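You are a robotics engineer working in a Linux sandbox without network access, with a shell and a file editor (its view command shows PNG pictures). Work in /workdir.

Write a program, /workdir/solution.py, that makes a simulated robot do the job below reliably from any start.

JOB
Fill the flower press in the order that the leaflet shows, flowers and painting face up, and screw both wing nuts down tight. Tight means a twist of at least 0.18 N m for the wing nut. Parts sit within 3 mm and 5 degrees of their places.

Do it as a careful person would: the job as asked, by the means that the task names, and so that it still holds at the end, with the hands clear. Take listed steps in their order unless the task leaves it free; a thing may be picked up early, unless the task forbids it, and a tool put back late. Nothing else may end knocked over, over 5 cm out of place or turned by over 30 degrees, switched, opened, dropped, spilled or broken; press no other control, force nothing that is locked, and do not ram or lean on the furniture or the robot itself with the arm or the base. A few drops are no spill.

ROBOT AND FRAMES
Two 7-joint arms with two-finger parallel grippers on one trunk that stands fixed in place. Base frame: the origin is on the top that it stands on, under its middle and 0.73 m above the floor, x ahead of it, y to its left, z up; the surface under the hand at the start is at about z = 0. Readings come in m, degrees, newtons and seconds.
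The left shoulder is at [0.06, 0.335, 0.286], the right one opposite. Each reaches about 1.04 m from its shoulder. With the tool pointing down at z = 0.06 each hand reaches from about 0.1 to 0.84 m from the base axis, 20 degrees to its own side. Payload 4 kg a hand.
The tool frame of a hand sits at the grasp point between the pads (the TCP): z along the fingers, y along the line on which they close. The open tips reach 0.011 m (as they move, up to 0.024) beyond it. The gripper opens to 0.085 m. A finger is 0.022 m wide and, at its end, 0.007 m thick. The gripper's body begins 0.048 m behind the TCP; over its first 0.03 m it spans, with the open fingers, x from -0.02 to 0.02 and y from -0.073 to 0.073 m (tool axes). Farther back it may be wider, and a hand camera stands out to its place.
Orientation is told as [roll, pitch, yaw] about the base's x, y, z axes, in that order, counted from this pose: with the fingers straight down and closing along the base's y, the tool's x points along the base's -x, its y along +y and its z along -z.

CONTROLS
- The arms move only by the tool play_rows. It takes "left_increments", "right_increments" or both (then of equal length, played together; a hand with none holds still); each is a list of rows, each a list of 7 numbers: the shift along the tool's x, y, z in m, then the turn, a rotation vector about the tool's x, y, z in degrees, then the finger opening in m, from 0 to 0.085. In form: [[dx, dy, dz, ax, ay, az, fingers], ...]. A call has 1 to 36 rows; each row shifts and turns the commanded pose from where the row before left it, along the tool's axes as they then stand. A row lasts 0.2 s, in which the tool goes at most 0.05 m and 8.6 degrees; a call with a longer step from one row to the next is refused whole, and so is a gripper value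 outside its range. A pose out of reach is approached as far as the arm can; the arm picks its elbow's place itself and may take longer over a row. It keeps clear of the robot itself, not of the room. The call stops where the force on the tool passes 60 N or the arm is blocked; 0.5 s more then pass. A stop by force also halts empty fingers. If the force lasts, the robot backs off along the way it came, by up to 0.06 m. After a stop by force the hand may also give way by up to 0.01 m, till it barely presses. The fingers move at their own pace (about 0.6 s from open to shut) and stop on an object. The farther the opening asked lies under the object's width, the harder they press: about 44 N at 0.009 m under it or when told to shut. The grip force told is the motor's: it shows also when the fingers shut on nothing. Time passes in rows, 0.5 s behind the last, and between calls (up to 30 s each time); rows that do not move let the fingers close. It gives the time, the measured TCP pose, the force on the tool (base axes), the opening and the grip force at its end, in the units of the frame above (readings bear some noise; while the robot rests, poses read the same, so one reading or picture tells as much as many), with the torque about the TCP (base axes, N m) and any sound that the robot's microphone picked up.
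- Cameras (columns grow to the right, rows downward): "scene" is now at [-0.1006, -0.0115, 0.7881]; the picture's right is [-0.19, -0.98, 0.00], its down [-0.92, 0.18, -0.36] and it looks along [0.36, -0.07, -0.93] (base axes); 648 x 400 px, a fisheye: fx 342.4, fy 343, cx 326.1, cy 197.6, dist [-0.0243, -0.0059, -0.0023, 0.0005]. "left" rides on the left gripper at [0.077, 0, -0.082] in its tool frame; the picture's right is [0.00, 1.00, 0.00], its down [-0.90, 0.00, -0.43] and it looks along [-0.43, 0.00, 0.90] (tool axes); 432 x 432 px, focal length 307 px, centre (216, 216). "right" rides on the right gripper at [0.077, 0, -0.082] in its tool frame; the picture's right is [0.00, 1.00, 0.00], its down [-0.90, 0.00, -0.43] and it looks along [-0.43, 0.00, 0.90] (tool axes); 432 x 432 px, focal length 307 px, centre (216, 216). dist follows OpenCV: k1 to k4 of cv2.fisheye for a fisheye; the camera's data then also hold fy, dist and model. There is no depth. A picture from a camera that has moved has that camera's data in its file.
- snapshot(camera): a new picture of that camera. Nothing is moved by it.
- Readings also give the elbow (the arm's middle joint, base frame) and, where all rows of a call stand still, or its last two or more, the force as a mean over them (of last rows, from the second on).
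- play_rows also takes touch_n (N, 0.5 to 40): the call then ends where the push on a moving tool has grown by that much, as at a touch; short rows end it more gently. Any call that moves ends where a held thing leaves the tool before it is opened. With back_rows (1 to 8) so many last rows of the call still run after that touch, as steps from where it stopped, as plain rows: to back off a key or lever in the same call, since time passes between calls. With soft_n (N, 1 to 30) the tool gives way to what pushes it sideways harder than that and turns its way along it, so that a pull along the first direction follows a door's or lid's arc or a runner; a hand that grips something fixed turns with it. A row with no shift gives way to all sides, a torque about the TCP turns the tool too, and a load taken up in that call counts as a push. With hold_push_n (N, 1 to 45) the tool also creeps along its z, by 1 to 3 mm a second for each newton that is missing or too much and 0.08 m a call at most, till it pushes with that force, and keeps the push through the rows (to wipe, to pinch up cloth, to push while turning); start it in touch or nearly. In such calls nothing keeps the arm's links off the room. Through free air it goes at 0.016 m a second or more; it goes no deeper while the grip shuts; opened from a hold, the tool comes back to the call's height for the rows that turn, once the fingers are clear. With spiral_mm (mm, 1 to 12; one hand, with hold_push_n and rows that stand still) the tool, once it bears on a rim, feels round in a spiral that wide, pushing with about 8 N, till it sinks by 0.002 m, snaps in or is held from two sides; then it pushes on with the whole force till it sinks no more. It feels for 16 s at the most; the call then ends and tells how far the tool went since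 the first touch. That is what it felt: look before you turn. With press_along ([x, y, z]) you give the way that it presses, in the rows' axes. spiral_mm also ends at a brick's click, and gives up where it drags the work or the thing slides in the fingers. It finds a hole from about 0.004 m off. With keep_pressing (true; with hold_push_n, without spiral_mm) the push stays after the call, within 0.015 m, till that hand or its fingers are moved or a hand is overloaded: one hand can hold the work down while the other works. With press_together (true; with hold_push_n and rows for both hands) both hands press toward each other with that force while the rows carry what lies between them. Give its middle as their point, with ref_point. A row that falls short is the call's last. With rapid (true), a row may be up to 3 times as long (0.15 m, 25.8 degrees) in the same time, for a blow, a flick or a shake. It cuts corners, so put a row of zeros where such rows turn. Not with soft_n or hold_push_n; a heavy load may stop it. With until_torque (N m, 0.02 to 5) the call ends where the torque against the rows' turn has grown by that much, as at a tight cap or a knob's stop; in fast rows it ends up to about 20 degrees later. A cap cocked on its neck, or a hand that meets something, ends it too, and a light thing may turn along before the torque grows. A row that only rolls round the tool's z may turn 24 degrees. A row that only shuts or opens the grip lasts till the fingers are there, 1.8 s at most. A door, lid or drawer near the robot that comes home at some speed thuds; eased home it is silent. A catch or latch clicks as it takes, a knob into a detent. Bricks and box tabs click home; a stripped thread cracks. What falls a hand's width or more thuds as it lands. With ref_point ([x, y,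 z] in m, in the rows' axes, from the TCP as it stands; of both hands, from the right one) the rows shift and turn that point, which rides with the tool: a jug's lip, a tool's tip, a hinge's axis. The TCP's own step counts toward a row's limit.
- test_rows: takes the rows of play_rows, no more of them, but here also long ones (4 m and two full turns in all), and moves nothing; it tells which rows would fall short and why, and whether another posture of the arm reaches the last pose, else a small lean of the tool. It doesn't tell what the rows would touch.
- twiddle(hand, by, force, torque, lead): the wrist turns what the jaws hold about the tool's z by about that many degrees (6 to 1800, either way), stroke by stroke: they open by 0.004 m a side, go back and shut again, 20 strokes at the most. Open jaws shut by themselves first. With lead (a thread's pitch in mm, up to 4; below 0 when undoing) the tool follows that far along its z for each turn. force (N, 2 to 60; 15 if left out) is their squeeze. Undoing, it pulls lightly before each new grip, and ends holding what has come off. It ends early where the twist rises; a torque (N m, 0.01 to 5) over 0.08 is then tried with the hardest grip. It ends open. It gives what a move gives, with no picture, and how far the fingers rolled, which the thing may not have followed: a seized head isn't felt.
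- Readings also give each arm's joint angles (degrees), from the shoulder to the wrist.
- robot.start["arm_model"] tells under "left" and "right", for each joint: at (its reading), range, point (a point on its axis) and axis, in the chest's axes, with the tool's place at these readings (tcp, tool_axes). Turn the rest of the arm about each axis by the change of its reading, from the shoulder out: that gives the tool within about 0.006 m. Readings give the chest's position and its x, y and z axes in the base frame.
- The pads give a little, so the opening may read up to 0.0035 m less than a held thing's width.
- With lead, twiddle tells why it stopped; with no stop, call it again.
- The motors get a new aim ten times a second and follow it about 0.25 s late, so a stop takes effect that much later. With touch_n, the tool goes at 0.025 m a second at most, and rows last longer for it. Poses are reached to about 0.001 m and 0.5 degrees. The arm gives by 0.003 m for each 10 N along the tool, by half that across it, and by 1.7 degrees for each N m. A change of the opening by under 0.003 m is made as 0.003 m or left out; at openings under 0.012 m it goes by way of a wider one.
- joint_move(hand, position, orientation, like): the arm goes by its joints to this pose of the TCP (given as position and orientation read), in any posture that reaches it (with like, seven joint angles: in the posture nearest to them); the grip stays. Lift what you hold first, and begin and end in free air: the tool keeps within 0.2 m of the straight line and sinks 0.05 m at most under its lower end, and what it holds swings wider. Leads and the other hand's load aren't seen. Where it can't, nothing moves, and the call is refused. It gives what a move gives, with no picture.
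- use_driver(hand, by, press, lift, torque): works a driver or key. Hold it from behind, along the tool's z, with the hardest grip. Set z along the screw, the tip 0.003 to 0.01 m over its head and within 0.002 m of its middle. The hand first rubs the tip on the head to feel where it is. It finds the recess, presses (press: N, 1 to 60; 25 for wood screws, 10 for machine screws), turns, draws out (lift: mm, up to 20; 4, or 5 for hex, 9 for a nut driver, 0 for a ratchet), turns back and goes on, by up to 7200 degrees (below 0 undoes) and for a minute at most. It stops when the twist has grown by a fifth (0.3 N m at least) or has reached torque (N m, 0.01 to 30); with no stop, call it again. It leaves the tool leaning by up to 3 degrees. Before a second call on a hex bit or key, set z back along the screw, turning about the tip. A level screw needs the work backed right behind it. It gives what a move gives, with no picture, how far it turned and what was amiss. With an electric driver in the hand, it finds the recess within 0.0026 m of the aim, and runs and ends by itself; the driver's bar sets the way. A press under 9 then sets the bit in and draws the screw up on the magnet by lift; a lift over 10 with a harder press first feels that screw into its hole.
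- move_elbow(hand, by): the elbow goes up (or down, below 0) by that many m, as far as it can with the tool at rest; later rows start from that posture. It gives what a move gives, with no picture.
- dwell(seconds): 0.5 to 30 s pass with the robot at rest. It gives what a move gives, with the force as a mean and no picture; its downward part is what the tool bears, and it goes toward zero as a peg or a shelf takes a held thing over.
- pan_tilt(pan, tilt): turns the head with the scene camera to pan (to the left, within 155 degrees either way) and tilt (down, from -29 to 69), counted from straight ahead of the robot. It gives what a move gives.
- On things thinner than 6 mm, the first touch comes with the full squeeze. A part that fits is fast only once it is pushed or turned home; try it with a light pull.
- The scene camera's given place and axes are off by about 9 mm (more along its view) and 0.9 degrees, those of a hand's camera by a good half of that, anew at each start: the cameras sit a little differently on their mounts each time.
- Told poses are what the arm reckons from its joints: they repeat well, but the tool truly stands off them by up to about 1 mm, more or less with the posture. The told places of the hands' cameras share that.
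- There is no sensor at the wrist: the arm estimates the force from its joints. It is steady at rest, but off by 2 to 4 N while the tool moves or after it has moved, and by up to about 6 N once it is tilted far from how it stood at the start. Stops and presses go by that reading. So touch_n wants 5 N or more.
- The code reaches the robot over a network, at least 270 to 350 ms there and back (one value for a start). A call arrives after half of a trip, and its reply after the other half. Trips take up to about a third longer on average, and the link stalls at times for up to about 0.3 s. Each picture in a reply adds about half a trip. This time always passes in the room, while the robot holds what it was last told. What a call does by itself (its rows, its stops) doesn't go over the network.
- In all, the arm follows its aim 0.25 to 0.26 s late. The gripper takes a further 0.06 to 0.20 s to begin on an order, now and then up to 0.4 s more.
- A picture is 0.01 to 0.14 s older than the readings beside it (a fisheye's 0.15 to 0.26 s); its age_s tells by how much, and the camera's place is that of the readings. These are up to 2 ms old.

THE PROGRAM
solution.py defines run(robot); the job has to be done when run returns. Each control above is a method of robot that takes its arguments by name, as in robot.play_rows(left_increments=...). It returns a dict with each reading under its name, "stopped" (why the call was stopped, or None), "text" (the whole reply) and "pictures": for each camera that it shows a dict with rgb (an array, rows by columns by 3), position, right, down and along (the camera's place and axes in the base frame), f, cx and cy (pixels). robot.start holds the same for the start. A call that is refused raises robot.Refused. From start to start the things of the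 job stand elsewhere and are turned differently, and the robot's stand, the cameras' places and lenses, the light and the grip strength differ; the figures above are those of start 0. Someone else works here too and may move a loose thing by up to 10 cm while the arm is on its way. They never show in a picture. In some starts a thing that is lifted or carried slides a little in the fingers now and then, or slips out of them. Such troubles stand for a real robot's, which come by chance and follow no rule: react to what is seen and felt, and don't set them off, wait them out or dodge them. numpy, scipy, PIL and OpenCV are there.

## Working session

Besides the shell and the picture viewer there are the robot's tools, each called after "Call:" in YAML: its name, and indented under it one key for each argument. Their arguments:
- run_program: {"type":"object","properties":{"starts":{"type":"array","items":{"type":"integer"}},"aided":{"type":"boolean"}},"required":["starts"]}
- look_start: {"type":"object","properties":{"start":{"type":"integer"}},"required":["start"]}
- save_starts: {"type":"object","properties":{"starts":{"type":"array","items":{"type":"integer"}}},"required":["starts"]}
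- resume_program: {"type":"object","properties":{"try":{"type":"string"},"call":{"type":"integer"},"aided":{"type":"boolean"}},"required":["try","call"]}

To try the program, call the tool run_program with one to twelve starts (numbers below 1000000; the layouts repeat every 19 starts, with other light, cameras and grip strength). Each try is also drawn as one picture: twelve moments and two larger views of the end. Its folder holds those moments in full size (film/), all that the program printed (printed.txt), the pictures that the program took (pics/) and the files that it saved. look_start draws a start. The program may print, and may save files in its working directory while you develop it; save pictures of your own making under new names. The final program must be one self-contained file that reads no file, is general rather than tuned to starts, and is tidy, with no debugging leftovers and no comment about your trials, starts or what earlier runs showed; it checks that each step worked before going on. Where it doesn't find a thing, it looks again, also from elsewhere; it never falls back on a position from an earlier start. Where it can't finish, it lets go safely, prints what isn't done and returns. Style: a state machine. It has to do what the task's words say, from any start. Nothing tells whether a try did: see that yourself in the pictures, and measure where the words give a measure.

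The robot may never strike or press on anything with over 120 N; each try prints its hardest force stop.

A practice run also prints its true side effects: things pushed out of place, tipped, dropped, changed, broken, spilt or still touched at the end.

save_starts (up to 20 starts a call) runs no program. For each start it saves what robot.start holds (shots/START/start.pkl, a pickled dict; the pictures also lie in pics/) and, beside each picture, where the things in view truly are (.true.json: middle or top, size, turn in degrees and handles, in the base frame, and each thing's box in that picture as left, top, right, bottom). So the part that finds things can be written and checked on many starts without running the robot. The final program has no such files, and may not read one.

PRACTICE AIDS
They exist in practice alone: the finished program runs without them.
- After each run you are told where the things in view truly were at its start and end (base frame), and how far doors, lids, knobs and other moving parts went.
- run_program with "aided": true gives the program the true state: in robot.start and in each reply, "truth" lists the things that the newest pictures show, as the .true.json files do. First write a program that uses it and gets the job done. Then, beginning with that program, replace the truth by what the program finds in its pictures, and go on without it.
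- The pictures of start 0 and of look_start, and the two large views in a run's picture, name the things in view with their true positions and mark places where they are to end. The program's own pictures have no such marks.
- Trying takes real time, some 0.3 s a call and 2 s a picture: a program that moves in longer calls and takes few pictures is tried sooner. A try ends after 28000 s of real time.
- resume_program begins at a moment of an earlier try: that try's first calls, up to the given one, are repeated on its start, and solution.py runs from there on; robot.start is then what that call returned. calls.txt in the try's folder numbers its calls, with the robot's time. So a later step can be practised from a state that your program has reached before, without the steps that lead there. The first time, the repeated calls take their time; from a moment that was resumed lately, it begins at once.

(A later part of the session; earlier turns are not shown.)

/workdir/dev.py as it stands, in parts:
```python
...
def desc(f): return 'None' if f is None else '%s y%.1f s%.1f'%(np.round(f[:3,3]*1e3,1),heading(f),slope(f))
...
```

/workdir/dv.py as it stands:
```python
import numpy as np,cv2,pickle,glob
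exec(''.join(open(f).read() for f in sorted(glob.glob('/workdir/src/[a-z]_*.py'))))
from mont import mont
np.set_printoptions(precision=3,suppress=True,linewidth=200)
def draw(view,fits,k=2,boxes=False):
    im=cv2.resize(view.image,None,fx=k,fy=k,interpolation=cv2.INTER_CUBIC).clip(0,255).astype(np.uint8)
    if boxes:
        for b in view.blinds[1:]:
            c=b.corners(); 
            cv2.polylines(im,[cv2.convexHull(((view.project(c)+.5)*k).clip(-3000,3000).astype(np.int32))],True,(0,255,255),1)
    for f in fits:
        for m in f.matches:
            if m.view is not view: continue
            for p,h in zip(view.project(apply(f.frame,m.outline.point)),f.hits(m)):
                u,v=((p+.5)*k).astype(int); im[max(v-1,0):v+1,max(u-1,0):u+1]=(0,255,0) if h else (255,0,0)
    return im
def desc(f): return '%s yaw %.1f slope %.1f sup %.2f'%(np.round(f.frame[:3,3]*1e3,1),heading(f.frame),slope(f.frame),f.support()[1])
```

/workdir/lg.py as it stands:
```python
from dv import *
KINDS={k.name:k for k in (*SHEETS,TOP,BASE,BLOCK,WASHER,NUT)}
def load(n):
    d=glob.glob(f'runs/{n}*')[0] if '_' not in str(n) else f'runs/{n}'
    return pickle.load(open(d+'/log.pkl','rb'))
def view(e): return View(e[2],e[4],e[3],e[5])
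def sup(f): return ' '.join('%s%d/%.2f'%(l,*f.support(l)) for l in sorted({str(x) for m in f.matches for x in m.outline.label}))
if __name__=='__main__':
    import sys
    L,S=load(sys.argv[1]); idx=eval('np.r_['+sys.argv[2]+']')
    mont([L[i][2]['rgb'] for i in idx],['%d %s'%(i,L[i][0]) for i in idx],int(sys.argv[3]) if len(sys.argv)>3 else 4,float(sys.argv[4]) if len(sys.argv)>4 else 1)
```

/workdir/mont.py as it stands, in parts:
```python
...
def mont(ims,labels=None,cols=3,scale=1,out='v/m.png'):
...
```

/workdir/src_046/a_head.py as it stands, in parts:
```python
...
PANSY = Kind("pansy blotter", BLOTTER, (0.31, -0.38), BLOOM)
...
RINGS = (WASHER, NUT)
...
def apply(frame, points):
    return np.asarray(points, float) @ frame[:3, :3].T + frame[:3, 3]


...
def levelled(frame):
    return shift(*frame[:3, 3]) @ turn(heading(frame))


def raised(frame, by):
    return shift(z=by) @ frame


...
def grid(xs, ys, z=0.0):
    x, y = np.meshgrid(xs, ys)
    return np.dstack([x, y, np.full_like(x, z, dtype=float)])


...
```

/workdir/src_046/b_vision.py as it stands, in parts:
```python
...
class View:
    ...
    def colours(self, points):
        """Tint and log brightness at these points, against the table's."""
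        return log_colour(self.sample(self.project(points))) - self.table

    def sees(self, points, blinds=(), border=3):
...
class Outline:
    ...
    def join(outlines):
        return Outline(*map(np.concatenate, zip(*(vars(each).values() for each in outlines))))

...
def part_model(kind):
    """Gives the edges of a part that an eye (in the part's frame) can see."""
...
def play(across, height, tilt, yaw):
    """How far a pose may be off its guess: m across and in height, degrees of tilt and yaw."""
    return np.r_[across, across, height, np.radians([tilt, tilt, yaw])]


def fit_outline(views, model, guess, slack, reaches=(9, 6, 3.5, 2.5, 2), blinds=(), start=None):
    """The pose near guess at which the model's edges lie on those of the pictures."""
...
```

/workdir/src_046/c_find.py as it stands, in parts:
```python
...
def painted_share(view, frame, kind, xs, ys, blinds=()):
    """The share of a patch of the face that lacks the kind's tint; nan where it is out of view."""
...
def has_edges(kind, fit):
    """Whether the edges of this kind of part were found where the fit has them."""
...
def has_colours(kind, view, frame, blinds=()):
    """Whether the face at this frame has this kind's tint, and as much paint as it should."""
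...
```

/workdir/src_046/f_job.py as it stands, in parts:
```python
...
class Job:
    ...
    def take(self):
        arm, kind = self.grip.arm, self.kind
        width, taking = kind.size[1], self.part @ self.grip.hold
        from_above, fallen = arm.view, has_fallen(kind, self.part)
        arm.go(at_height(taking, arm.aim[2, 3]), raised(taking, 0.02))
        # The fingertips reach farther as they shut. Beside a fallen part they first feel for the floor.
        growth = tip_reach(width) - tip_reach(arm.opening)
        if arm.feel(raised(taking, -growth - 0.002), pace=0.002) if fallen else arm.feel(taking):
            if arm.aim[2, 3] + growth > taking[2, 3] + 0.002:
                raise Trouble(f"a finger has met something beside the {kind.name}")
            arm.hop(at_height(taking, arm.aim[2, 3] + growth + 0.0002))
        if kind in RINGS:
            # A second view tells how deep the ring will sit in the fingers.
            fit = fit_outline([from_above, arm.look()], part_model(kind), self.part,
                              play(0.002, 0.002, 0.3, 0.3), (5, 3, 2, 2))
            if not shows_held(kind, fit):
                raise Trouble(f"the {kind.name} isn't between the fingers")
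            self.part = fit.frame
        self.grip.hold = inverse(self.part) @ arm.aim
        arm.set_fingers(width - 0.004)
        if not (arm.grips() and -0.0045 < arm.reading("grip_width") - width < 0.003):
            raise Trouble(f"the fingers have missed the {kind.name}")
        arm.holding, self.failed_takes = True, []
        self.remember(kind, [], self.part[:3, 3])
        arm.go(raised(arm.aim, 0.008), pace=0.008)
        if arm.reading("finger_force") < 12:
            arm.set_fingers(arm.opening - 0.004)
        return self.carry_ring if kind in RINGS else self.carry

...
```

```bash
cd /workdir; for s in 0 3 7 12; do echo == $s; grep "DROP\|FOUND\|SKIP\|!!!\| plan \| take \|check_place" runs/047_start$s/notes.txt | grep -v "slipped out" | sed 's/corrugated //g; s/ blotter//g; s/Trouble//; s/a finger has met something beside/MET/' | cut -c1-190 | awk '!/ take \[/ || /DROP/ {print} / take \[/ {print substr($0,1,90)}' | awk 'BEGIN{n=0} /DROP/{n=0} {n++; if(n<=9 || /SKIP|check_place/) print}' ; done | head -230
```

```text
== 0
137 c44 plan [15:15] daisy [222.8 178.2  18.3] y-9.9 s0.0 left pitch 16 cost 0.8
149 c50 take [16:16] w 0.0500 f 16.9 hold [ 5.8  0.  11.8] y180.0 s16.0
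DROP daisy at [221.5 178.9  80.8] y-9.8 s0.1
FOUND [221.5 178.7  19. ] y-10.1 s0.0  truth [('daisy', [0.222, 0.18, 0.018], -10.0, 0, [0.016, 0.019])]
169 c67 plan [19:19] daisy [221.5 178.7  19. ] y-10.1 s0.0 left pitch 16 cost 0.8
182 c73 take [20:20] w 0.0500 f 16.4 hold [ 5.8 -0.  11.8] y-180.0 s16.0
203 c89 check_place [25:26] end+12/1.00 end-15/1.00 side+48/1.00 side-48/1.00
206 c93 plan [27:27] pad [ 238.2 -279.2   19.4] y175.2 s0.0 left pitch 8 cost 0.9
219 c99 take [28:28] w 0.0500 f 16.6 hold [2.9 0.  9.9] y-180.0 s8.0
DROP pad at [385.3 -68.4 134. ] y82.7 s0.0
FOUND [381.3 -66.5  10.8] y85.2 s13.0  truth [('pad', [0.382, -0.066, 0.009], -95.0, 12, [0.0, 0.019])]
248 c118 plan [31:31] pad [381.3 -66.5  10.8] y85.2 s13.0 right pitch 0 cost 2.5
269 c129 take [33:33] w 0.0500 f 17.4 hold [ 0.  -0.3 18.4] y-0.0 s0.0
288 c143 check_place [37:38] end+15/0.93 end-12/0.58 side+48/0.94 side-48/0.96
300 c149 plan [39:39] fern [249.9 335.7  18.6] y-9.9 s0.0 left pitch 16 cost 1.9
312 c155 take [40:40] w 0.0500 f 17.2 hold [ 5.8  0.  11.8] y-180.0 s16.0
DROP fern at [236.3 187.9 108. ] y28.7 s0.0
FOUND [235.3 188.3  19.6] y27.0 s0.4  truth [('fern', [0.235, 0.189, 0.019], 27.0, 3, [0.014, 0.023])]
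340 c175 plan [43:43] fern [235.3 188.3  19.6] y27.0 s0.4 right pitch 8 cost 0.9
357 c182 take [44:44] w 0.0504 f 21.4 hold [-2.9 -0.  10.9] y-0.0 s8.0
378 c198 check_place [49:50] end+15/1.00 end-12/1.00 side+48/1.00 side-48/1.00
383 c202 plan [51:51] pad [ 231.9 -359.3   19.9] y174.9 s0.0 right pitch 16 cost 2.1
396 c208 take [52:52] w 0.0500 f 16.4 hold [-5.8  0.  10.8] y-0.0 s16.0
DROP pad at [ 251.8 -321.8  109. ] y159.6 s0.1
FOUND [ 252.  -322.3   19.5] y159.1 s0.1  truth [('pad', [0.252, -0.321, 0.018], -21.0, 0, [0.016, 0.02]), ('drying rest', [0.235, -0.318, 0.008], -95.0, 0, [0.0, 0.016])]
419 c225 plan [55:55] pad [ 252.  -322.3   19.5] y159.1 s0.1 right pitch 16 cost 0.8
!!! take: ('MET the pad')
428 c229 take [56:56] w 0.0640 f 0.4 hold [-5.8  0.  10.8] y-0.0 s16.0
FOUND [ 251.9 -322.3   19.7] y159.1 s0.1  truth [('pad', [0.252, -0.321, 0.018], -21.0, 0, [0.016, 0.02]), ('drying rest', [0.235, -0.318, 0.008], -95.0, 0, [0.0, 0.016])]
444 c242 plan [58:58] pad [ 251.9 -322.3   19.7] y159.1 s0.1 right pitch 16 cost 2.8
!!! take: ('MET the pad')
453 c246 take [59:59] w 0.0640 f 0.4 hold [-5.8  0.  10.8] y-0.0 s16.0
SKIP pad
DROP pansy at [206.   83.2 133. ] y9.8 s0.1
FOUND [206.5  80.2  15.6] y5.7 s15.6  truth [('pansy', [0.207, 0.081, 0.014], 6.0, 16, [0.0, 0.027])]
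604 c350 plan [76:76] pansy [206.5  80.2  15.6] y5.7 s15.6 left pitch 0 cost 0.5
622 c359 take [78:78] w 0.0500 f 16.3 hold [-0.4 -1.4 12.9] y180.0 s0.0
641 c373 check_place [82:83] end+12/1.00 end-15/1.00 side+48/0.62 side-48/1.00
651 c379 plan [84:84] pad [ 225.1 -439.    19.8] y174.9 s0.0 right pitch 16 cost 1.8
664 c385 take [85:85] w 0.0500 f 16.2 hold [-5.8  0.  10.8] y180.0 s16.0
DROP pad at [ 320.2 -182.9  134. ] y-126.9 s0.0
FOUND [ 319.8 -182.3   24. ] y53.0 s0.1  truth [('pad', [0.319, -0.181, 0.022], 53.0, 0, [0.02, 0.024])]
687 c402 plan [88:88] pad [ 319.8 -182.3   24. ] y53.0 s0.1 right pitch 0 cost 1.5
703 c411 take [90:90] w 0.0500 f 17.2 hold [-25.    0.   17.1] y0.0 s0.0
723 c427 check_place [95:96] end+15/1.00 end-12/1.00 side+48/0.96 side-48/0.83
734 c433 plan [97:97] poppy [235.2 264.4  18.3] y-9.8 s0.0 left pitch 16 cost 1.0
747 c439 take [98:98] w 0.0500 f 16.9 hold [ 5.8  0.  11.8] y-180.0 s16.0
DROP poppy at [224.7  34.4 108. ] y67.2 s0.0
FOUND [223.1  34.   12.1] y66.9 s6.6  truth [('poppy', [0.224, 0.035, 0.011], 67.0, 7, [0.0, 0.022])]
766 c456 plan [101:101] poppy [223.1  34.   12.1] y66.9 s6.6 left pitch 0 cost 1.5
784 c465 take [103:103] w 0.0500 f 17.0 hold [-0.6 -0.1 12.7] y180.0 s0.0
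801 c479 check_place [107:108] end+12/1.00 end-15/1.00 side+48/1.00 side-48/1.00
813 c485 plan [109:109] pad [ 251.5 -321.5   19.6] y159.3 s0.0 right pitch 16 cost 0.9
!!! take: ('MET the pad')
821 c489 take [110:110] w 0.0644 f 0.1 hold [-5.8  0.  10.8] y-0.0 s16.0
831 c499 plan [111:111] pad [ 251.9 -322.4   19.8] y159.1 s0.0 right pitch 16 cost 2.8
SKIP pad
DROP top board at [ 382.2 -108.6  141. ] y75.0 s0.0
FOUND [ 381.6 -108.9   10.1] y74.4 s0.1  truth [('painted top board', [0.381, -0.108, 0.006], 75.0, 0, [0.0, 0.011])]
975 c607 plan [127:127] top board [ 381.6 -108.9   10.1] y74.4 s0.1 right pitch 0 cost 2.0
988 c613 take [128:128] w 0.0560 f 17.3 hold [0.  0.  9.7] y0.0 s0.0
1004 c627 check_place [132:133] end+17/1.00 end-14/1.00 side+53/1.00 side-53/1.00
== 3
140 c44 plan [15:15] daisy [265.6 424.8  18.6] y-6.9 s0.0 left pitch 16 cost 1.7
153 c50 take [16:16] w 0.0500 f 18.8 hold [ 5.8 -0.  11.8] y-0.0 s16.0
DROP daisy at [265.4 424.7  79.9] y-6.9 s0.1
FOUND [265.7 424.8  18.7] y-6.8 s0.0  truth [('daisy', [0.266, 0.425, 0.018], -7.0, 0, [0.016, 0.019])]
174 c67 plan [19:19] daisy [265.7 424.8  18.7] y-6.8 s0.0 left pitch 16 cost 1.7
187 c73 take [20:20] w 0.0500 f 19.8 hold [ 5.8  0.  11.8] y-0.0 s16.0
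205 c87 check_place [24:25] end+15/1.00 end-12/1.00 side+48/1.00 side-48/1.00
216 c93 plan [26:26] pad [ 247.2 -109.2   19.6] y165.0 s0.0 right pitch 8 cost 0.7
228 c99 take [27:27] w 0.0500 f 18.6 hold [-2.9 -0.   9.9] y-0.0 s8.0
DROP pad at [169.8  47.8 134. ] y138.4 s0.0
FOUND [168.5  47.2  15.5] y139.0 s8.5  truth [('pad', [0.169, 0.047, 0.014], -41.0, 9, [0.0, 0.028])]
249 c116 plan [30:30] pad [168.5  47.2  15.5] y139.0 s8.5 right pitch 0 cost 0.5
266 c125 take [32:32] w 0.0500 f 18.1 hold [ 0.9  0.  11.8] y-0.0 s0.0
283 c139 check_place [36:37] end+15/1.00 end-12/0.67 side+48/0.88 side-48/0.94
294 c145 plan [38:38] fern [284.6 583.4  19.3] y-6.9 s0.0 left pitch 16 cost 2.0
306 c151 take [39:39] w 0.0500 f 19.2 hold [ 5.8 -0.  11.8] y-0.0 s16.0
DROP fern at [276.1 235.8 133. ] y-52.3 s0.0
FOUND [276.  235.3   9.1] y-52.0 s4.8  truth [('fern', [0.276, 0.235, 0.008], -52.0, 5, [0.0, 0.016])]
334 c170 plan [42:42] fern [276.  235.3   9.1] y-52.0 s4.8 right pitch 0 cost 2.5
354 c180 take [44:44] w 0.0500 f 18.7 hold [-0.4  0.  12.7] y180.0 s0.0
370 c194 check_place [48:49] end+12/1.00 end-15/1.00 side+48/1.00 side-48/1.00
374 c198 plan [50:50] pad [267.9 -31.1  20.1] y165.9 s0.1 right pitch 8 cost 0.7
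387 c204 take [51:51] w 0.0500 f 19.4 hold [ 2.9 -0.   9.9] y180.0 s8.0
DROP pad at [197.6  49.2 134. ] y-115.3 s0.1
FOUND [197.2  48.3  12. ] y64.7 s6.4  truth [('pad', [0.197, 0.048, 0.01], 65.0, 6, [0.0, 0.02])]
407 c221 plan [54:54] pad [197.2  48.3  12. ] y64.7 s6.4 right pitch 0 cost 0.6
424 c230 take [56:56] w 0.0500 f 19.0 hold [-0.6 -0.1 11.7] y-0.0 s0.0
444 c246 check_place [61:62] end+15/0.87 end-12/1.00 side+48/0.94 side-48/0.96
455 c252 plan [63:63] pansy [256.1 345.8  19.8] y-6.8 s0.0 left pitch 16 cost 1.6
468 c258 take [64:64] w 0.0500 f 18.9 hold [ 5.8  0.  11.8] y-0.0 s16.0
DROP pansy at [255.5 327.6 133. ] y-14.5 s0.0
FOUND [252.7 324.1  15.1] y-12.7 s21.6  truth [('pansy', [0.252, 0.324, 0.014], -13.0, 23, [0.0, 0.028])]
494 c277 plan [67:67] pansy [252.7 324.1  15.1] y-12.7 s21.6 right pitch 0 cost 0.8
!!! take: ('MET the pansy')
511 c284 take [69:69] w 0.0640 f 0.2 hold [ 0.   0.  18.1] y180.0 s0.0
FOUND [271.6 274.9   3.4] y-7.7 s0.1  truth [('pansy', [0.271, 0.275, 0.002], -8.0, 0, [0.0, 0.003])]
521 c293 plan [71:71] pansy [271.6 274.9   3.4] y-7.7 s0.1 right pitch 0 cost 0.9
!!! approach: ("the pansy isn't where it was")
FOUND [271.6 275.3   3.4] y-7.7 s0.1  truth [('pansy', [0.271, 0.275, 0.002], -8.0, 0, [0.0, 0.003])]
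SKIP pansy
DROP pad at [ 206.8 -120.1  134. ] y156.8 s0.1
629 c367 plan [88:88] poppy [275.  504.2  19. ] y-6.9 s0.0 left pitch 16 cost 1.8
641 c373 take [89:89] w 0.0500 f 19.7 hold [ 5.8  0.  11.8] y-0.0 s16.0
DROP poppy at [255.1 238.7 133. ] y-52.1 s0.0
FOUND [256.8 238.1   9.4] y-52.5 s0.7  truth [('poppy', [0.256, 0.239, 0.009], -52.0, 3, [0.003, 0.014])]
!!! plan: ('no arm can take the poppy to the press')
662 c389 plan [92:92] poppy [256.8 238.1   9.4] y-52.5 s0.7 left pitch 16 cost 1.8
FOUND [256.9 238.2   9.4] y-52.5 s0.7  truth [('poppy', [0.256, 0.239, 0.009], -52.0, 3, [0.003, 0.014])]
!!! plan: ('no arm can take the poppy to the press')
673 c397 plan [94:94] poppy [256.9 238.2   9.4] y-52.5 s0.7 left pitch 16 cost 1.8
FOUND [256.9 238.2   9. ] y-52.5 s0.7  truth [('poppy', [0.256, 0.239, 0.009], -52.0, 3, [0.003, 0.014])]
!!! plan: ('no arm can take the poppy to the press')
SKIP poppy
DROP pad at [157.5  86.7 109. ] y127.8 s0.0
758 c457 plan [106:106] top board [381.9 150.3  11. ] y-47.4 s0.1 right pitch 8 cost 0.8
769 c463 take [107:107] w 0.0560 f 19.6 hold [ 2.7  0.  11.1] y180.0 s8.0
DROP top board at [316.6 196.8 141. ] y-51.0 s0.0
FOUND [316.2 197.4  15. ] y-51.4 s0.8  truth [('painted top board', [0.316, 0.197, 0.009], -51.0, 2, [0.0, 0.018])]
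788 c480 plan [110:110] top board [316.2 197.4  15. ] y-51.4 s0.8 right pitch 0 cost 1.6
804 c489 take [112:112] w 0.0560 f 19.0 hold [-0.  -0.   8.7] y-180.0 s0.0
822 c505 check_place [117:118] end+17/0.06 end-17/1.00 side+53/0.98 side-53/0.11
== 7
139 c44 plan [15:15] daisy [280.3 291.9  18.6] y-10.5 s0.0 left pitch 8 cost 1.5
153 c50 take [16:16] w 0.0500 f 17.8 hold [ 2.9  0.  10.9] y-0.0 s8.0
DROP daisy at [175.7  97.3 133. ] y-107.7 s0.0
FOUND [176.   96.9   2.6] y-107.4 s0.2  truth [('daisy', [0.177, 0.096, 0.002], -107.0, 0, [0.0, 0.003])]
!!! plan: ('no arm can take the daisy to the press')
174 c66 plan [19:19] daisy [176.   96.9   2.6] y-107.4 s0.2 left pitch 8 cost 1.5
FOUND [176.1  96.7   2.4] y-107.3 s0.2  truth [('daisy', [0.177, 0.096, 0.002], -107.0, 0, [0.0, 0.003])]
!!! plan: ('no arm can take the daisy to the press')
186 c74 plan [21:21] daisy [176.1  96.7   2.4] y-107.3 s0.2 left pitch 8 cost 1.5
FOUND [176.2  96.9   2.4] y-107.3 s0.2  truth [('daisy', [0.177, 0.096, 0.002], -107.0, 0, [0.0, 0.003])]
!!! plan: ('no arm can take the daisy to the press')
SKIP daisy
DROP pad at [ 193.1 -199.8   81.8] y7.6 s0.1
265 c132 plan [33:33] fern [309.1 448.9  18.3] y-10.5 s0.0 left pitch 0 cost 1.1
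277 c138 take [34:34] w 0.0500 f 17.2 hold [-0.   0.   9.6] y-0.0 s0.0
DROP fern at [205.8 117.1 133. ] y-91.4 s0.0
FOUND [203.  118.6  14. ] y-92.6 s12.5  truth [('fern', [0.204, 0.118, 0.013], -93.0, 12, [0.002, 0.024])]
297 c155 plan [37:37] fern [203.  118.6  14. ] y-92.6 s12.5 left pitch 16 cost 3.6
318 c165 take [39:39] w 0.0500 f 17.1 hold [ 5.5 -1.1 15. ] y-0.0 s16.0
!!! check_place: Lost("the fern isn't seen in its place")
336 c179 check_place [43:44] end+14/0.93 end-12/1.00 side+48/0.50 side-48/0.44
346 c188 plan [46:46] pad [ 203.6 -278.8   19.5] y7.7 s0.1 left pitch 8 cost 1.0
360 c194 take [47:47] w 0.0500 f 17.1 hold [-2.9  0.   9.9] y-0.0 s8.0
DROP pad at [163.2 -31.4 109. ] y-76.9 s0.0
FOUND [163.5 -29.   15.4] y103.4 s6.5  truth [('pad', [0.164, -0.03, 0.014], -77.0, 7, [0.003, 0.025])]
389 c213 plan [50:50] pad [163.5 -29.   15.4] y103.4 s6.5 right pitch 0 cost 1.9
408 c222 take [52:52] w 0.0500 f 17.6 hold [-24.4  -0.   11.7] y-0.0 s0.0
429 c238 check_place [57:58] end+15/0.87 end-12/0.83 side+48/0.31 side-48/1.00
432 c242 plan [59:59] pansy [265.1 212.4  19.3] y-10.6 s0.0 right pitch 8 cost 0.8
445 c248 take [60:60] w 0.0500 f 17.3 hold [ 2.9  0.  10.9] y-180.0 s8.0
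DROP pansy at [254.2 200.3 133. ] y-18.7 s0.1
FOUND [252.  185.8  12.8] y-10.6 s23.0  truth [('pansy', [0.253, 0.186, 0.011], -11.0, 23, [0.0, 0.022])]
464 c265 plan [63:63] pansy [252.  185.8  12.8] y-10.6 s23.0 right pitch 8 cost 3.1
!!! take: ('MET the pansy')
479 c272 take [65:65] w 0.0640 f 0.0 hold [-47.9   0.   19.4] y180.0 s8.0
FOUND [252.1 185.8  12.6] y-10.6 s23.0  truth [('pansy', [0.253, 0.186, 0.011], -11.0, 23, [0.0, 0.022])]
490 c281 plan [67:67] pansy [252.1 185.8  12.6] y-10.6 s23.0 right pitch 24 cost 4.7
!!! take: ('MET the pansy')
505 c288 take [69:69] w 0.0640 f 0.0 hold [-33.6   0.   20.7] y180.0 s24.0
SKIP pansy
DROP pad at [ 263.2 -171.2  134. ] y37.4 s0.1
663 c380 plan [89:89] poppy [294.6 369.7  19.1] y-10.6 s0.0 left pitch 8 cost 1.3
674 c386 take [90:90] w 0.0500 f 20.8 hold [ 2.9 -0.  10.9] y-0.0 s8.0
DROP poppy at [219.6 183.8 133. ] y-75.3 s0.1
FOUND [201.2 189.4  14.5] y-88.6 s19.9  truth [('poppy', [0.202, 0.189, 0.013], -89.0, 20, [0.003, 0.023])]
705 c406 plan [93:93] poppy [201.2 189.4  14.5] y-88.6 s19.9 right pitch 0 cost 0.7
725 c416 take [95:95] w 0.0500 f 17.1 hold [-0.9 -2.6 16. ] y-179.6 s0.4
746 c432 check_place [100:101] end+12/0.42 end-15/1.00 side+48/1.00 side-48/0.21
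750 c436 plan [102:102] pad [ 182.3 -121.4   19.9] y7.7 s0.2 right pitch 8 cost 0.5
762 c442 take [103:103] w 0.0500 f 17.8 hold [2.9 0.  9.9] y-180.0 s8.0
DROP pad at [323.9   3.  134. ] y-107.7 s0.0
FOUND [325.5   2.7  10.8] y73.0 s0.5  truth [('pad', [0.326, 0.002, 0.008], -107.0, 5, [0.0, 0.016])]
793 c461 plan [106:106] pad [325.5   2.7  10.8] y73.0 s0.5 left pitch 0 cost 0.5
813 c471 take [108:108] w 0.0500 f 16.5 hold [-0.3  0.5 11.7] y-180.0 s0.0
!!! check_place: Lost("the pad isn't seen in its place")
830 c485 check_place [112:113] end+12/0.00 end-15/1.00 side+48/0.50 side-48/0.08
FOUND [237.4  62.2  30. ] y72.3 s0.2  truth [('flower press base', [0.238, 0.062, 0.034], -108.0, 0, [0.0, 0.067]), ('pad', [0.238, 0.061, 0.028], -108.0, 0, [0.026, 0.03]), ('fern', [0.238,
843 c497 plan [116:116] pad [237.4  62.2  30. ] y72.3 s0.2 left pitch 0 cost 2.7
861 c506 take [118:118] w 0.0500 f 17.4 hold [ 0.   0.  11.7] y180.0 s0.0
882 c524 check_place [124:125] end+12/0.17 end-15/1.00 side+48/0.85 side-48/0.71
DROP top board at [367.6  46.  141. ] y-94.5 s0.1
FOUND [367.5  47.2  10.2] y-92.7 s0.1  truth [('painted top board', [0.368, 0.046, 0.006], -93.0, 0, [0.0, 0.011])]
917 c551 plan [130:130] top board [367.5  47.2  10.2] y-92.7 s0.1 left pitch 8 cost 0.6
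929 c557 take [131:131] w 0.0560 f 17.5 hold [-2.7  0.  11.1] y-0.0 s8.0
949 c573 check_place [136:137] end+17/1.00 end-17/0.06 side+53/0.89 side-53/0.30
== 12
139 c44 plan [15:15] daisy [245.2 186.   18.1] y0.0 s0.0 left pitch 8 cost 0.6
151 c50 take [16:16] w 0.0500 f 17.3 hold [ 2.9  0.  10.9] y-180.0 s8.0
DROP daisy at [245.6 185.   79.9] y0.2 s0.1
FOUND [245.6 185.5  18.8] y0.1 s0.1  truth [('daisy', [0.245, 0.186, 0.018], 0.0, 0, [0.016, 0.019])]
171 c67 plan [19:19] daisy [245.6 185.5  18.8] y0.1 s0.1 left pitch 8 cost 0.6
184 c73 take [20:20] w 0.0500 f 18.5 hold [ 2.9 -0.  10.9] y180.0 s8.0
212 c95 check_place [28:29] end+12/1.00 end-15/1.00 side+48/1.00 side-48/1.00
222 c101 plan [30:30] pad [ 318.7 -338.5   19.6] y1.1 s0.0 right pitch 8 cost 1.4
235 c107 take [31:31] w 0.0500 f 17.4 hold [2.9 0.  9.9] y180.0 s8.0
DROP pad at [ 306.6 -199.4  134. ] y-92.7 s0.1
FOUND [ 315.3 -178.4   19.7] y1.1 s0.1  truth [('pad', [0.315, -0.179, 0.018], 1.0, 0, [0.016, 0.02]), ('pad', [0.307, -0.2, 0.022], -92.0, 0, [0.02, 0.024])]
257 c124 plan [34:34] pad [ 315.3 -178.4   19.7] y1.1 s0.1 right pitch 8 cost 0.5
!!! take: ('MET the pad')
268 c128 take [35:35] w 0.0644 f 0.3 hold [2.9 0.  9.9] y180.0 s8.0
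FOUND [ 315.3 -178.4   19.9] y1.1 s0.2  truth [('pad', [0.315, -0.179, 0.018], 1.0, 0, [0.016, 0.02]), ('pad', [0.307, -0.2, 0.022], -92.0, 0, [0.02, 0.024])]
286 c139 plan [37:37] pad [ 315.3 -178.4   19.9] y1.1 s0.2 left pitch 28 cost 1.5
!!! take: ('MET the pad')
297 c143 take [38:38] w 0.0639 f 0.2 hold [-9.9  0.  11.3] y-0.0 s28.0
SKIP pad
DROP fern at [250.3 219.4 133. ] y8.5 s0.1
FOUND [250.  218.5  20.4] y8.3 s0.3  truth [('fern', [0.249, 0.219, 0.019], 8.0, 3, [0.016, 0.023]), ('drying rest', [0.245, 0.226, 0.008], -90.0, 0, [0.0, 0.016])]
463 c233 plan [55:55] fern [250.  218.5  20.4] y8.3 s0.3 left pitch 16 cost 0.8
!!! take: ('MET the fern')
472 c237 take [56:56] w 0.0639 f 0.1 hold [ 5.8  0.  11.8] y180.0 s16.0
FOUND [250.  218.3  20.5] y8.3 s0.3  truth [('fern', [0.249, 0.219, 0.019], 8.0, 3, [0.016, 0.023]), ('drying rest', [0.245, 0.226, 0.008], -90.0, 0, [0.0, 0.016])]
489 c248 plan [58:58] fern [250.  218.3  20.5] y8.3 s0.3 right pitch 22 cost 1.4
!!! take: ('MET the fern')
502 c252 take [59:59] w 0.0644 f 0.0 hold [-7.9  0.  12.2] y-0.0 s22.0
SKIP fern
DROP pad at [ 315.7 -388.2  134. ] y2.7 s0.2
FOUND [ 315.8 -386.5   15.5] y2.8 s13.5  truth [('pad', [0.316, -0.387, 0.014], 3.0, 13, [0.006, 0.022])]
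664 c344 plan [76:76] pad [ 315.8 -386.5   15.5] y2.8 s13.5 right pitch 8 cost 1.1
!!! take: ('MET the pad')
680 c351 take [78:78] w 0.0644 f 0.0 hold [ 2.9 -0.  18.4] y-0.0 s8.0
FOUND [ 315.8 -386.6   14.9] y2.8 s13.4  truth [('pad', [0.316, -0.387, 0.014], 3.0, 13, [0.006, 0.022])]
693 c360 plan [80:80] pad [ 315.8 -386.6   14.9] y2.8 s13.4 right pitch 0 cost 1.8
!!! take: ('MET the pad')
708 c367 take [82:82] w 0.0644 f 0.1 hold [25.  -0.  17.1] y-0.0 s0.0
```

```bash
cd /workdir; for d in runs/0[2-4]*; do [ -f $d/notes.txt ] && [[ $d != *047_* ]] && grep -H -i -B2 -A4 "slipped" $d/notes.txt | sed 's/runs\///; s/\/notes.txt//' | cut -c1-140; done | head -120; python -c "
import json,glob
for f in sorted(glob.glob('/workdir/shots/0/pics/*scene.true.json')):
  for t in json.load(open(f))['things']: print(t['name'],t['centre'],t['size'],t['yaw'])"
```

```text
027_start10-552 c303 take [88:89] w 0.0228 f 17.1 [386.5  22.9  23.2] y76.8 s0.0 bore48/0.77 rim72/0.96
027_start10-559 c308 carry_ring [89:91] [177.7 186.   15.8] y-27.7 s0.0 hold [ 7.1  0.  19.9] y-179.9 s16.3 | [177.6 186.   54. ] y-27.7 s0.
027_start10:!!! line_up: Slipped('the part has slipped out of the fingers')
027_start10-561 c309 line_up [91:91] miss 0.31
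027_start10-564 c312 recover [91:92] 
027_start10-564 c312 go_on [92:92] 
027_start10-573 c318 find_part [92:94] 
032_start6-478 c261 approach [73:74] [ 411.5 -105.    10.5] y139.0 s0.1
032_start6-486 c265 take [74:74] w 0.0559 f 18.8 hold [ 2.7  0.  13.1] y180.0 s8.0
032_start6:!!! carry: Lost('the part has slipped out of the fingers')
032_start6-490 c271 carry [74:74] [ 228.8 -223.8   16. ] y164.5 s0.0 hold [ 2.7  0.  13.1] y180.0 s8.0
032_start6-493 c273 recover [74:74] 
032_start6-496 c276 survey_press [74:75] [ 227.5 -224.2   13.7] y164.4 s0.2
032_start6-496 c276 go_on [75:75] 
033_start1-653 c392 approach [101:102] [450.9 398.1  23.1] y87.7 s0.0
033_start1-661 c397 take [102:103] w 0.0229 f 17.2 hold [11.2  0.7 17.4] y-180.0 s28.2
033_start1:!!! carry_ring: Lost('the part has slipped out of the fingers')
033_start1-668 c401 carry_ring [103:104] [208.8 279.3  16.1] y21.3 s0.0 hold [11.3  0.2 17.4] y180.0 s28.1
033_start1-671 c403 recover [104:104] 
033_start1-673 c406 survey_press [104:105] [209.1 277.2  15. ] y21.4 s0.0
033_start1-673 c406 go_on [105:105] 
033_start6-599 c330 approach [93:94] [469.6   8.8  23.1] y88.8 s0.0
033_start6-607 c335 take [94:95] w 0.0228 f 18.5 hold [ 6.  -0.1 18.9] y-179.7 s16.1
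033_start6:!!! carry_ring: Lost('the part has slipped out of the fingers')
033_start6-613 c339 carry_ring [95:96] [ 228.2 -224.    15.3] y164.3 s0.0 hold [ 5.8 -0.2 19. ] y-179.7 s15.7
033_start6-616 c341 recover [96:96] 
033_start6-618 c344 survey_press [96:97] [ 226.8 -223.9   14.5] y164.5 s0.0
033_start6-618 c344 go_on [97:97] 
040_start6-474 c257 approach [72:73] [ 411.7 -105.1   10.9] y139.0 s0.1
040_start6-482 c261 take [73:73] w 0.0559 f 18.6 hold [ 2.7  0.  11.1] y180.0 s8.0
040_start6:!!! carry: Lost('the part has slipped out of the fingers')
040_start6-486 c267 carry [73:73] [ 228.4 -223.6   15.6] y164.5 s0.1 hold [ 2.7  0.  11.1] y180.0 s8.0
040_start6-489 c269 recover [73:73] 
040_start6-492 c272 survey_press [73:74] [ 227.6 -224.4   14.6] y164.5 s0.1
040_start6-492 c272 go_on [74:74] 
--
040_start6-733 c422 recover [119:119] 
040_start6-733 c422 go_on [119:119] 
040_start6:!!! put_back: Lost('the part has slipped out of the fingers')
040_start6-742 c424 put_back [119:119] 
040_start6-746 c426 recover [119:119] 
040_start6-746 c426 go_on [119:119] 
040_start6-749 c427 finish [119:119] 
041_start16-!!! carry_ring: Trouble("the wing nut can't be made out in the fingers")
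041_start16-1319 c694 carry_ring [172:173] [238.8 254.2  14.7] y14.5 s0.0 hold [-2.5  0.9 12.4] y-0.0 s8.0
041_start16:!!! recover: Lost('the part has slipped out of the fingers')
041_start16-1322 c695 recover [173:173] 
041_start16-1324 c697 recover [173:173] 
041_start16-1327 c700 survey_press [173:174] [238.8 254.2  14.7] y14.5 s0.0
041_start16-1327 c700 go_on [174:174] 
042_start2-445 c260 approach [74:75] [464.7 263.5  10.8] y81.1 s0.0
042_start2-453 c264 take [75:75] w 0.0559 f 17.2 hold [0.  0.  9.7] y-0.0 s0.0
042_start2:!!! carry: Lost('the part has slipped out of the fingers')
042_start2-458 c267 carry [75:75] [312.9 171.3  16.6] y-27.2 s0.0 hold [0.  0.  9.7] y-0.0 s0.0
042_start2-460 c269 recover [75:75] 
042_start2-463 c272 survey_press [75:76] [314.5 169.7  16.4] y-27.3 s0.1
042_start2-463 c272 go_on [76:76] 
046_start69-647 c351 approach [105:106] [ 481.5 -344.5   29. ] y27.0 s0.0
046_start69-656 c356 take [106:107] w 0.0323 f 20.9 hold [-3.5 -0.1 13.8] y-0.1 s7.7
046_start69:!!! carry_ring: Lost('the part has slipped out of the fingers')
046_start69-661 c358 carry_ring [107:107] [242.4 -15.2  16.2] y17.1 s0.0 hold [-3.5 -0.1 13.8] y-0.1 s7.7
046_start69-664 c360 recover [107:107] 
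046_start69-666 c363 survey_press [107:108] [241.4 -14.2  14.9] y17.0 s0.0
046_start69-666 c363 go_on [108:108] 
flower press base [0.294, -0.053, 0.034] [0.164, 0.056, 0.067] 75.0
daisy blotter [0.222, 0.18, 0.018] [0.15, 0.05, 0.003] -10.0
corrugated pad [0.246, -0.199, 0.018] [0.15, 0.05, 0.004] -5.0
fern blotter [0.249, 0.337, 0.018] [0.15, 0.05, 0.003] -10.0
corrugated pad [0.239, -0.279, 0.018] [0.15, 0.05, 0.004] -5.0
pansy blotter [0.208, 0.101, 0.018] [0.15, 0.05, 0.003] -10.0
corrugated pad [0.232, -0.358, 0.018] [0.15, 0.05, 0.004] -5.0
poppy blotter [0.235, 0.258, 0.018] [0.15, 0.05, 0.003] -10.0
corrugated pad [0.225, -0.438, 0.018] [0.15, 0.05, 0.004] -5.0
painted top board [0.425, -0.031, 0.006] [0.164, 0.056, 0.011] 93.0
steel washer [0.377, 0.096, 0.022] [0.023, 0.023, 0.002] 107.0
steel washer [0.362, -0.328, 0.022] [0.023, 0.023, 0.002] 124.0
wing nut [0.359, 0.153, 0.03] [0.033, 0.014, 0.018] 107.0
wing nut [0.395, -0.378, 0.03] [0.033, 0.014, 0.018] 124.0
peg block [0.368, 0.125, 0.013] [0.104, 0.04, 0.025] -73.0
leaflet [0.62, -0.113, 0.133] [0.42, 0.193, 0.265] -88.0
```

```bash
cd /workdir; python - <<'E'
from lg import *
ims=[];lab=[]
for r,idx in (('047_start0',(54,55)),('047_start3',(67,68,70,71,91)),('047_start7',(18,63)),('047_start12',(33,55,76))):
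    L,S=load(r)
    for i in idx: ims.append(L[i][2]['rgb']); lab.append('%s %d %s'%(r[-2:],i,L[i][0]))
mont(ims,lab,4,0.8)
E
```

```text
(no output)
```

View /workdir/v/m.png

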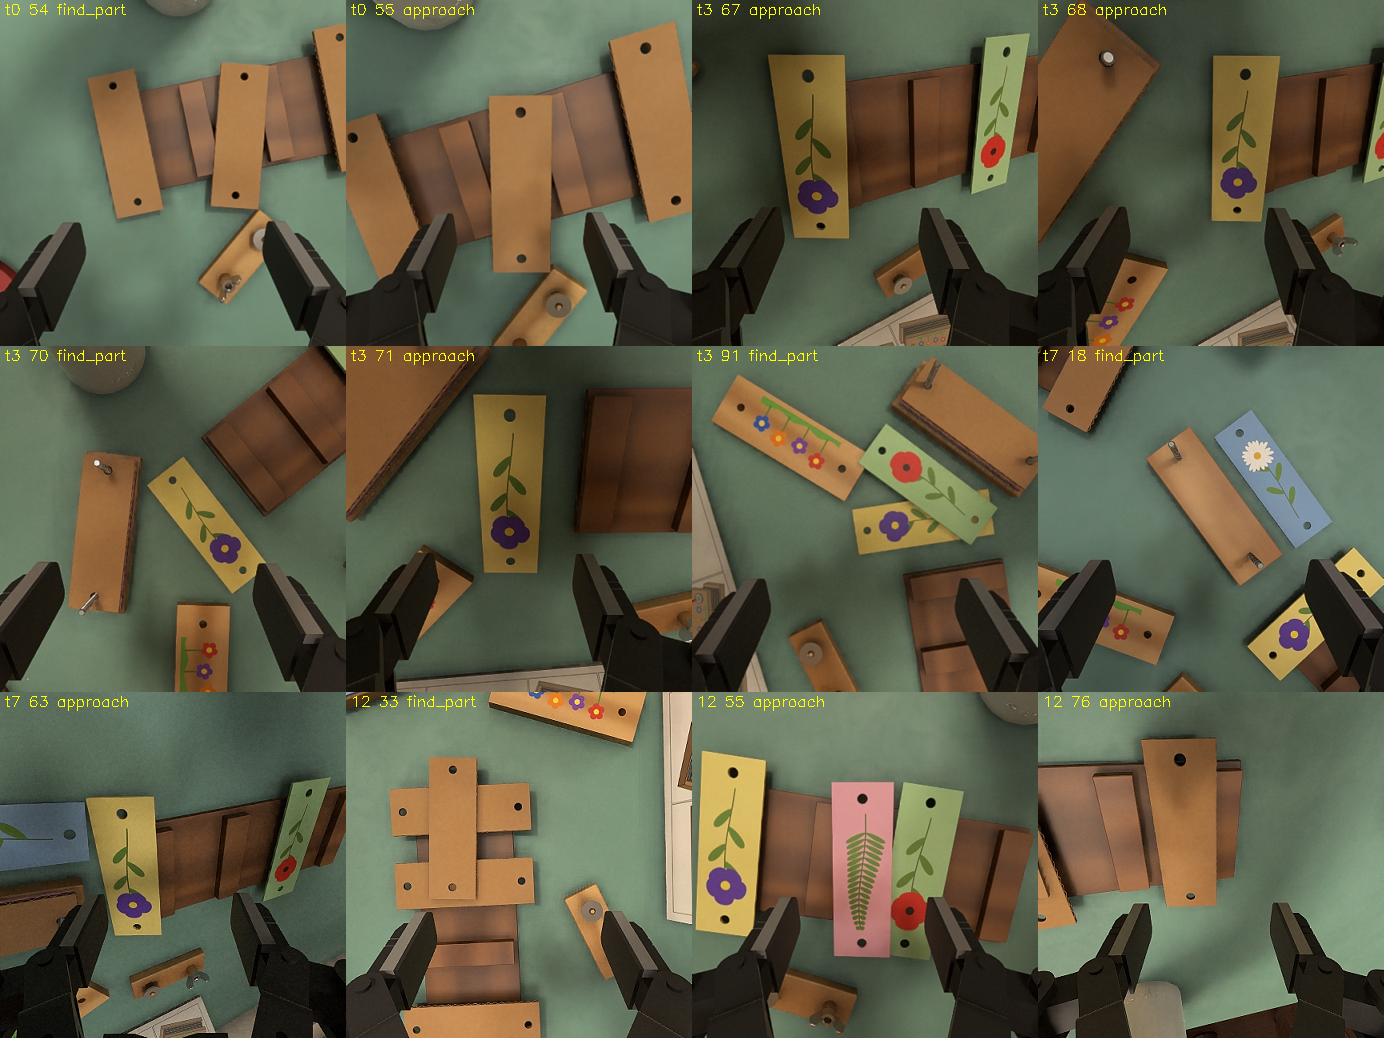

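```bash
cd /workdir; cat > t61.py <<'E'
from lg import *
ims=[]
L,S=load('047_start3')
v=view(L[71]); g=L[71][6]['part']
for s in (play(0.01, 0.004, 0.3, 5), play(0.015, 0.015, 10, 6)):
    f=fit_outline([v],part_model(PANSY),g,s); print(desc(f),sup(f),has_edges(PANSY,f),has_colours(PANSY,v,f.frame),painted_share(v,f.frame,PANSY,(-.067,.067),(-.021,.021)))
print(np.median(v.colours(apply(f.frame,grid(np.linspace(-.06,.06,10),[-.022,.022]))).reshape(-1,3),0),PANSY.tint)
# tints of all approach views
import glob
for r in sorted(glob.glob('runs/04[3-7]*')):
    L,S=load(r[5:]); out=[]
    for e in L:
        if e[0]=='approach':
            k=KINDS[e[6]['steps'][0]]
            if k in RINGS: continue
            v=view(e); out.append('%s %.2f'%(k.name[:3],painted_share(v,e[6]['part'],k,(-.067,.067),(-.021,.021))))
    print(r[5:],' '.join(out)[:150])
E
python t61.py
```

```text
[271.6 275.4   3.4] yaw -7.7 slope 0.2 sup 1.00 end+15/1.00 end-15/1.00 hole+24/1.00 hole-24/1.00 side+48/1.00 side-48/1.00 True False 0.5239892672219455
[271.6 275.4   3.2] yaw -7.7 slope 0.8 sup 1.00 end+15/1.00 end-15/1.00 hole+24/1.00 hole-24/1.00 side+48/1.00 side-48/1.00 True False 0.5264658021059816
[ 0.387 -0.519 -0.111] (0.31, -0.38)
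043_start39 dai 0.19 cor 0.01 fer 0.27 cor 0.01 pan 0.27 cor 0.01 pop 0.22 cor 0.01 top 0.27
043_start41 dai 0.18 cor 0.01 fer 0.26 cor 0.01 pan 0.23 cor 0.01 pop 0.21 cor 0.01 top 0.28
043_start42 
043_start43 dai 0.19 cor 0.02 fer 0.29 cor 0.01 pan 0.26 cor 0.01 pop 0.21 cor 0.01 top 0.30
043_start45 dai 0.18 cor 0.02 fer 0.26 cor 0.01 pan 0.36 cor 0.02 pop 0.22 cor 0.02 top 0.25
043_start52 
043_start54 dai 0.17 cor 0.01 fer 0.25 cor 0.01 pan 0.28 cor 0.01 pop 0.22 cor 0.02 top 0.28
043_start56 dai 0.18 cor 0.01 fer 0.25 cor 0.01 pan 0.22 cor 0.01 pop 0.21 cor 0.01 top 0.26
044_start1 
045_start42 dai 0.18 cor 0.01 fer 0.25 cor 0.02 pan 0.32 cor 0.02 pop 0.21 cor 0.01 top 0.29
045_start52 dai 0.19 cor 0.06 fer 0.25 cor 0.03 pan 0.22 cor 0.04 pop 0.22 cor 0.02 top 0.30 top 0.30
045_start57 dai 0.19 cor 0.01 fer 0.26 cor 0.01 pan 0.22 cor 0.02 pop 0.22 cor 0.04 top 0.29
045_start58 dai 0.17 cor 0.01 fer 0.26 cor 0.01 pan 0.29 cor 0.01 pop 0.21 cor 0.01 top 0.28
045_start60 dai 0.17 cor 0.02 fer 0.25 cor 0.02 pan 0.21 cor 0.02 pop 0.19 cor 0.02 top 0.28
045_start65 dai 0.19 cor 0.02 fer 0.24 cor 0.01 pan 0.21 cor 0.01 pop 0.21 cor 0.01 top 0.27
045_start67 dai 0.18 cor 0.01 fer 0.26 cor 0.01 pan 0.21 cor 0.01 pop 0.22 cor 0.02 top 0.29
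045_start73 dai 0.18 cor 0.01 fer 0.25 cor 0.01 pan 0.20 cor 0.01 pop 0.20 cor 0.02 top 0.27
046_start52 dai 0.19 cor 0.07 fer 0.25 cor 0.02 pan 0.23 cor 0.02 pop 0.22 cor 0.02 top 0.29 top 0.34
046_start65 dai 0.19 cor 0.02 fer 0.25 cor 0.01 pan 0.20 cor 0.01 pop 0.21 cor 0.02 top 0.26
046_start66 dai 0.18 cor 0.01 fer 0.25 cor 0.01 pan 0.22 cor 0.01 pop 0.21 cor 0.02 top 0.27
046_start68 dai 0.22 cor 0.02 fer 0.27 cor 0.02 pan 0.23 cor 0.02 pop 0.24 cor 0.02 top 0.30
046_start69 dai 0.19 cor 0.01 fer 0.26 cor 0.02 pan 0.22 cor 0.02 pop 0.21 cor 0.02 top 0.34
046_start70 dai 0.19 cor 0.01 fer 0.25 cor 0.01 pan 0.31 cor 0.02 pop 0.23 cor 0.01 top 0.28
046_start72 dai 0.18 cor 0.01 fer 0.25 cor 0.01 pan 0.22 cor 0.01 pop 0.22 cor 0.01 top 0.28
046_start74 dai 0.18 cor 0.01 fer 0.24 cor 0.01 pan 0.27 cor 0.01 pop 0.21 cor 0.01 top 0.28
047_start0 dai 0.18 dai 0.18 cor 0.02 cor 0.02 cor 0.01 fer 0.24 fer 0.24 cor 0.01 cor 0.01 cor 0.01 cor 0.01 cor 0.01 cor 0.01 cor 0.01 pan 0.22 pan 0.21 pan 0.
047_start12 dai 0.20 dai 0.19 cor 0.01 cor 0.03 cor 0.02 cor 0.03 cor 0.02 cor 0.02 cor 0.02 fer 0.25 fer 0.25 fer 0.31 fer 0.25 fer 0.32 fer 0.24 fer 0.31 cor 0.
047_start3 dai 0.17 dai 0.18 cor 0.01 cor 0.02 cor 0.01 fer 0.25 fer 0.33 fer 0.31 cor 0.01 cor 0.02 cor 0.01 pan 0.24 pan 0.48 pan 0.26 pan 0.52 pan 0.51 pan 0.
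047_start7 dai 0.18 cor 0.01 fer 0.25 fer 0.28 fer 0.28 cor 0.01 cor 0.03 cor 0.02 pan 0.33 pan 0.24 pan 0.23 pan 0.24 pan 0.23 pan 0.24 pan 0.22 pan 0.24 pan 0.
```

```bash
cd /workdir; cat > t62.py <<'E'
from lg import *
import glob,collections
T=collections.defaultdict(list)
for r in sorted(glob.glob('runs/04[2-7]*')):
    L,S=load(r[5:])
    for e in L:
        if e[0] in('approach','check_place') and e[6]['steps']:
            k=KINDS[e[6]['steps'][0]]
            if k in RINGS: continue
            v=view(e); fr=e[6]['part'] if e[0]=='approach' else raised(levelled(e[6]['press']),e[6]['stack']+k.size[2])
            P=apply(fr,grid(np.linspace(-.05,.05,14),[-.021,.021])); s=v.sees(P)
            if s.sum()>10: T[k.name,e[0]].append(np.median(v.colours(P)[s],0))
for k,v in sorted(T.items()):
    v=np.array(v); print(k,len(v),KINDS[k[0]].tint,'r',np.percentile(v[:,0],[0,10,50,90,100]).round(2),'b',np.percentile(v[:,1],[0,10,50,90,100]).round(2))
E
python t62.py
```

```text
('corrugated pad', 'approach') 176 (0.5, -0.3) r [0.5  0.51 0.53 0.54 0.56] b [-0.37 -0.32 -0.31 -0.3  -0.29]
('corrugated pad', 'check_place') 111 (0.5, -0.3) r [0.5  0.53 0.54 0.56 0.57] b [-0.4  -0.36 -0.33 -0.32 -0.3 ]
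('daisy blotter', 'approach') 33 (0.04, 0.25) r [0.   0.01 0.02 0.03 0.04] b [0.24 0.27 0.28 0.29 0.29]
('daisy blotter', 'check_place') 29 (0.04, 0.25) r [-0.    0.01  0.02  0.03  0.04] b [0.24 0.26 0.27 0.28 0.28]
('fern blotter', 'approach') 41 (0.5, 0.13) r [0.49 0.53 0.55 0.58 0.6 ] b [0.15 0.16 0.18 0.19 0.19]
('fern blotter', 'check_place') 29 (0.5, 0.13) r [0.53 0.55 0.57 0.6  0.63] b [0.14 0.14 0.17 0.18 0.18]
('pansy blotter', 'approach') 52 (0.31, -0.38) r [0.3  0.32 0.33 0.38 0.4 ] b [-0.54 -0.52 -0.46 -0.45 -0.42]
('pansy blotter', 'check_place') 28 (0.31, -0.38) r [0.3  0.32 0.33 0.35 0.37] b [-0.5  -0.49 -0.47 -0.45 -0.45]
('poppy blotter', 'approach') 44 (0.06, -0.18) r [0.02 0.04 0.05 0.07 0.11] b [-0.28 -0.26 -0.22 -0.2  -0.19]
('poppy blotter', 'check_place') 28 (0.06, -0.18) r [0.02 0.04 0.05 0.06 0.07] b [-0.28 -0.25 -0.24 -0.22 -0.22]
('top board', 'approach') 39 (0.5, -0.3) r [0.41 0.43 0.46 0.48 0.5 ] b [-0.49 -0.41 -0.36 -0.29 -0.26]
('top board', 'check_place') 29 (0.5, -0.3) r [0.42 0.43 0.46 0.49 0.52] b [-0.48 -0.42 -0.36 -0.32 -0.26]
```

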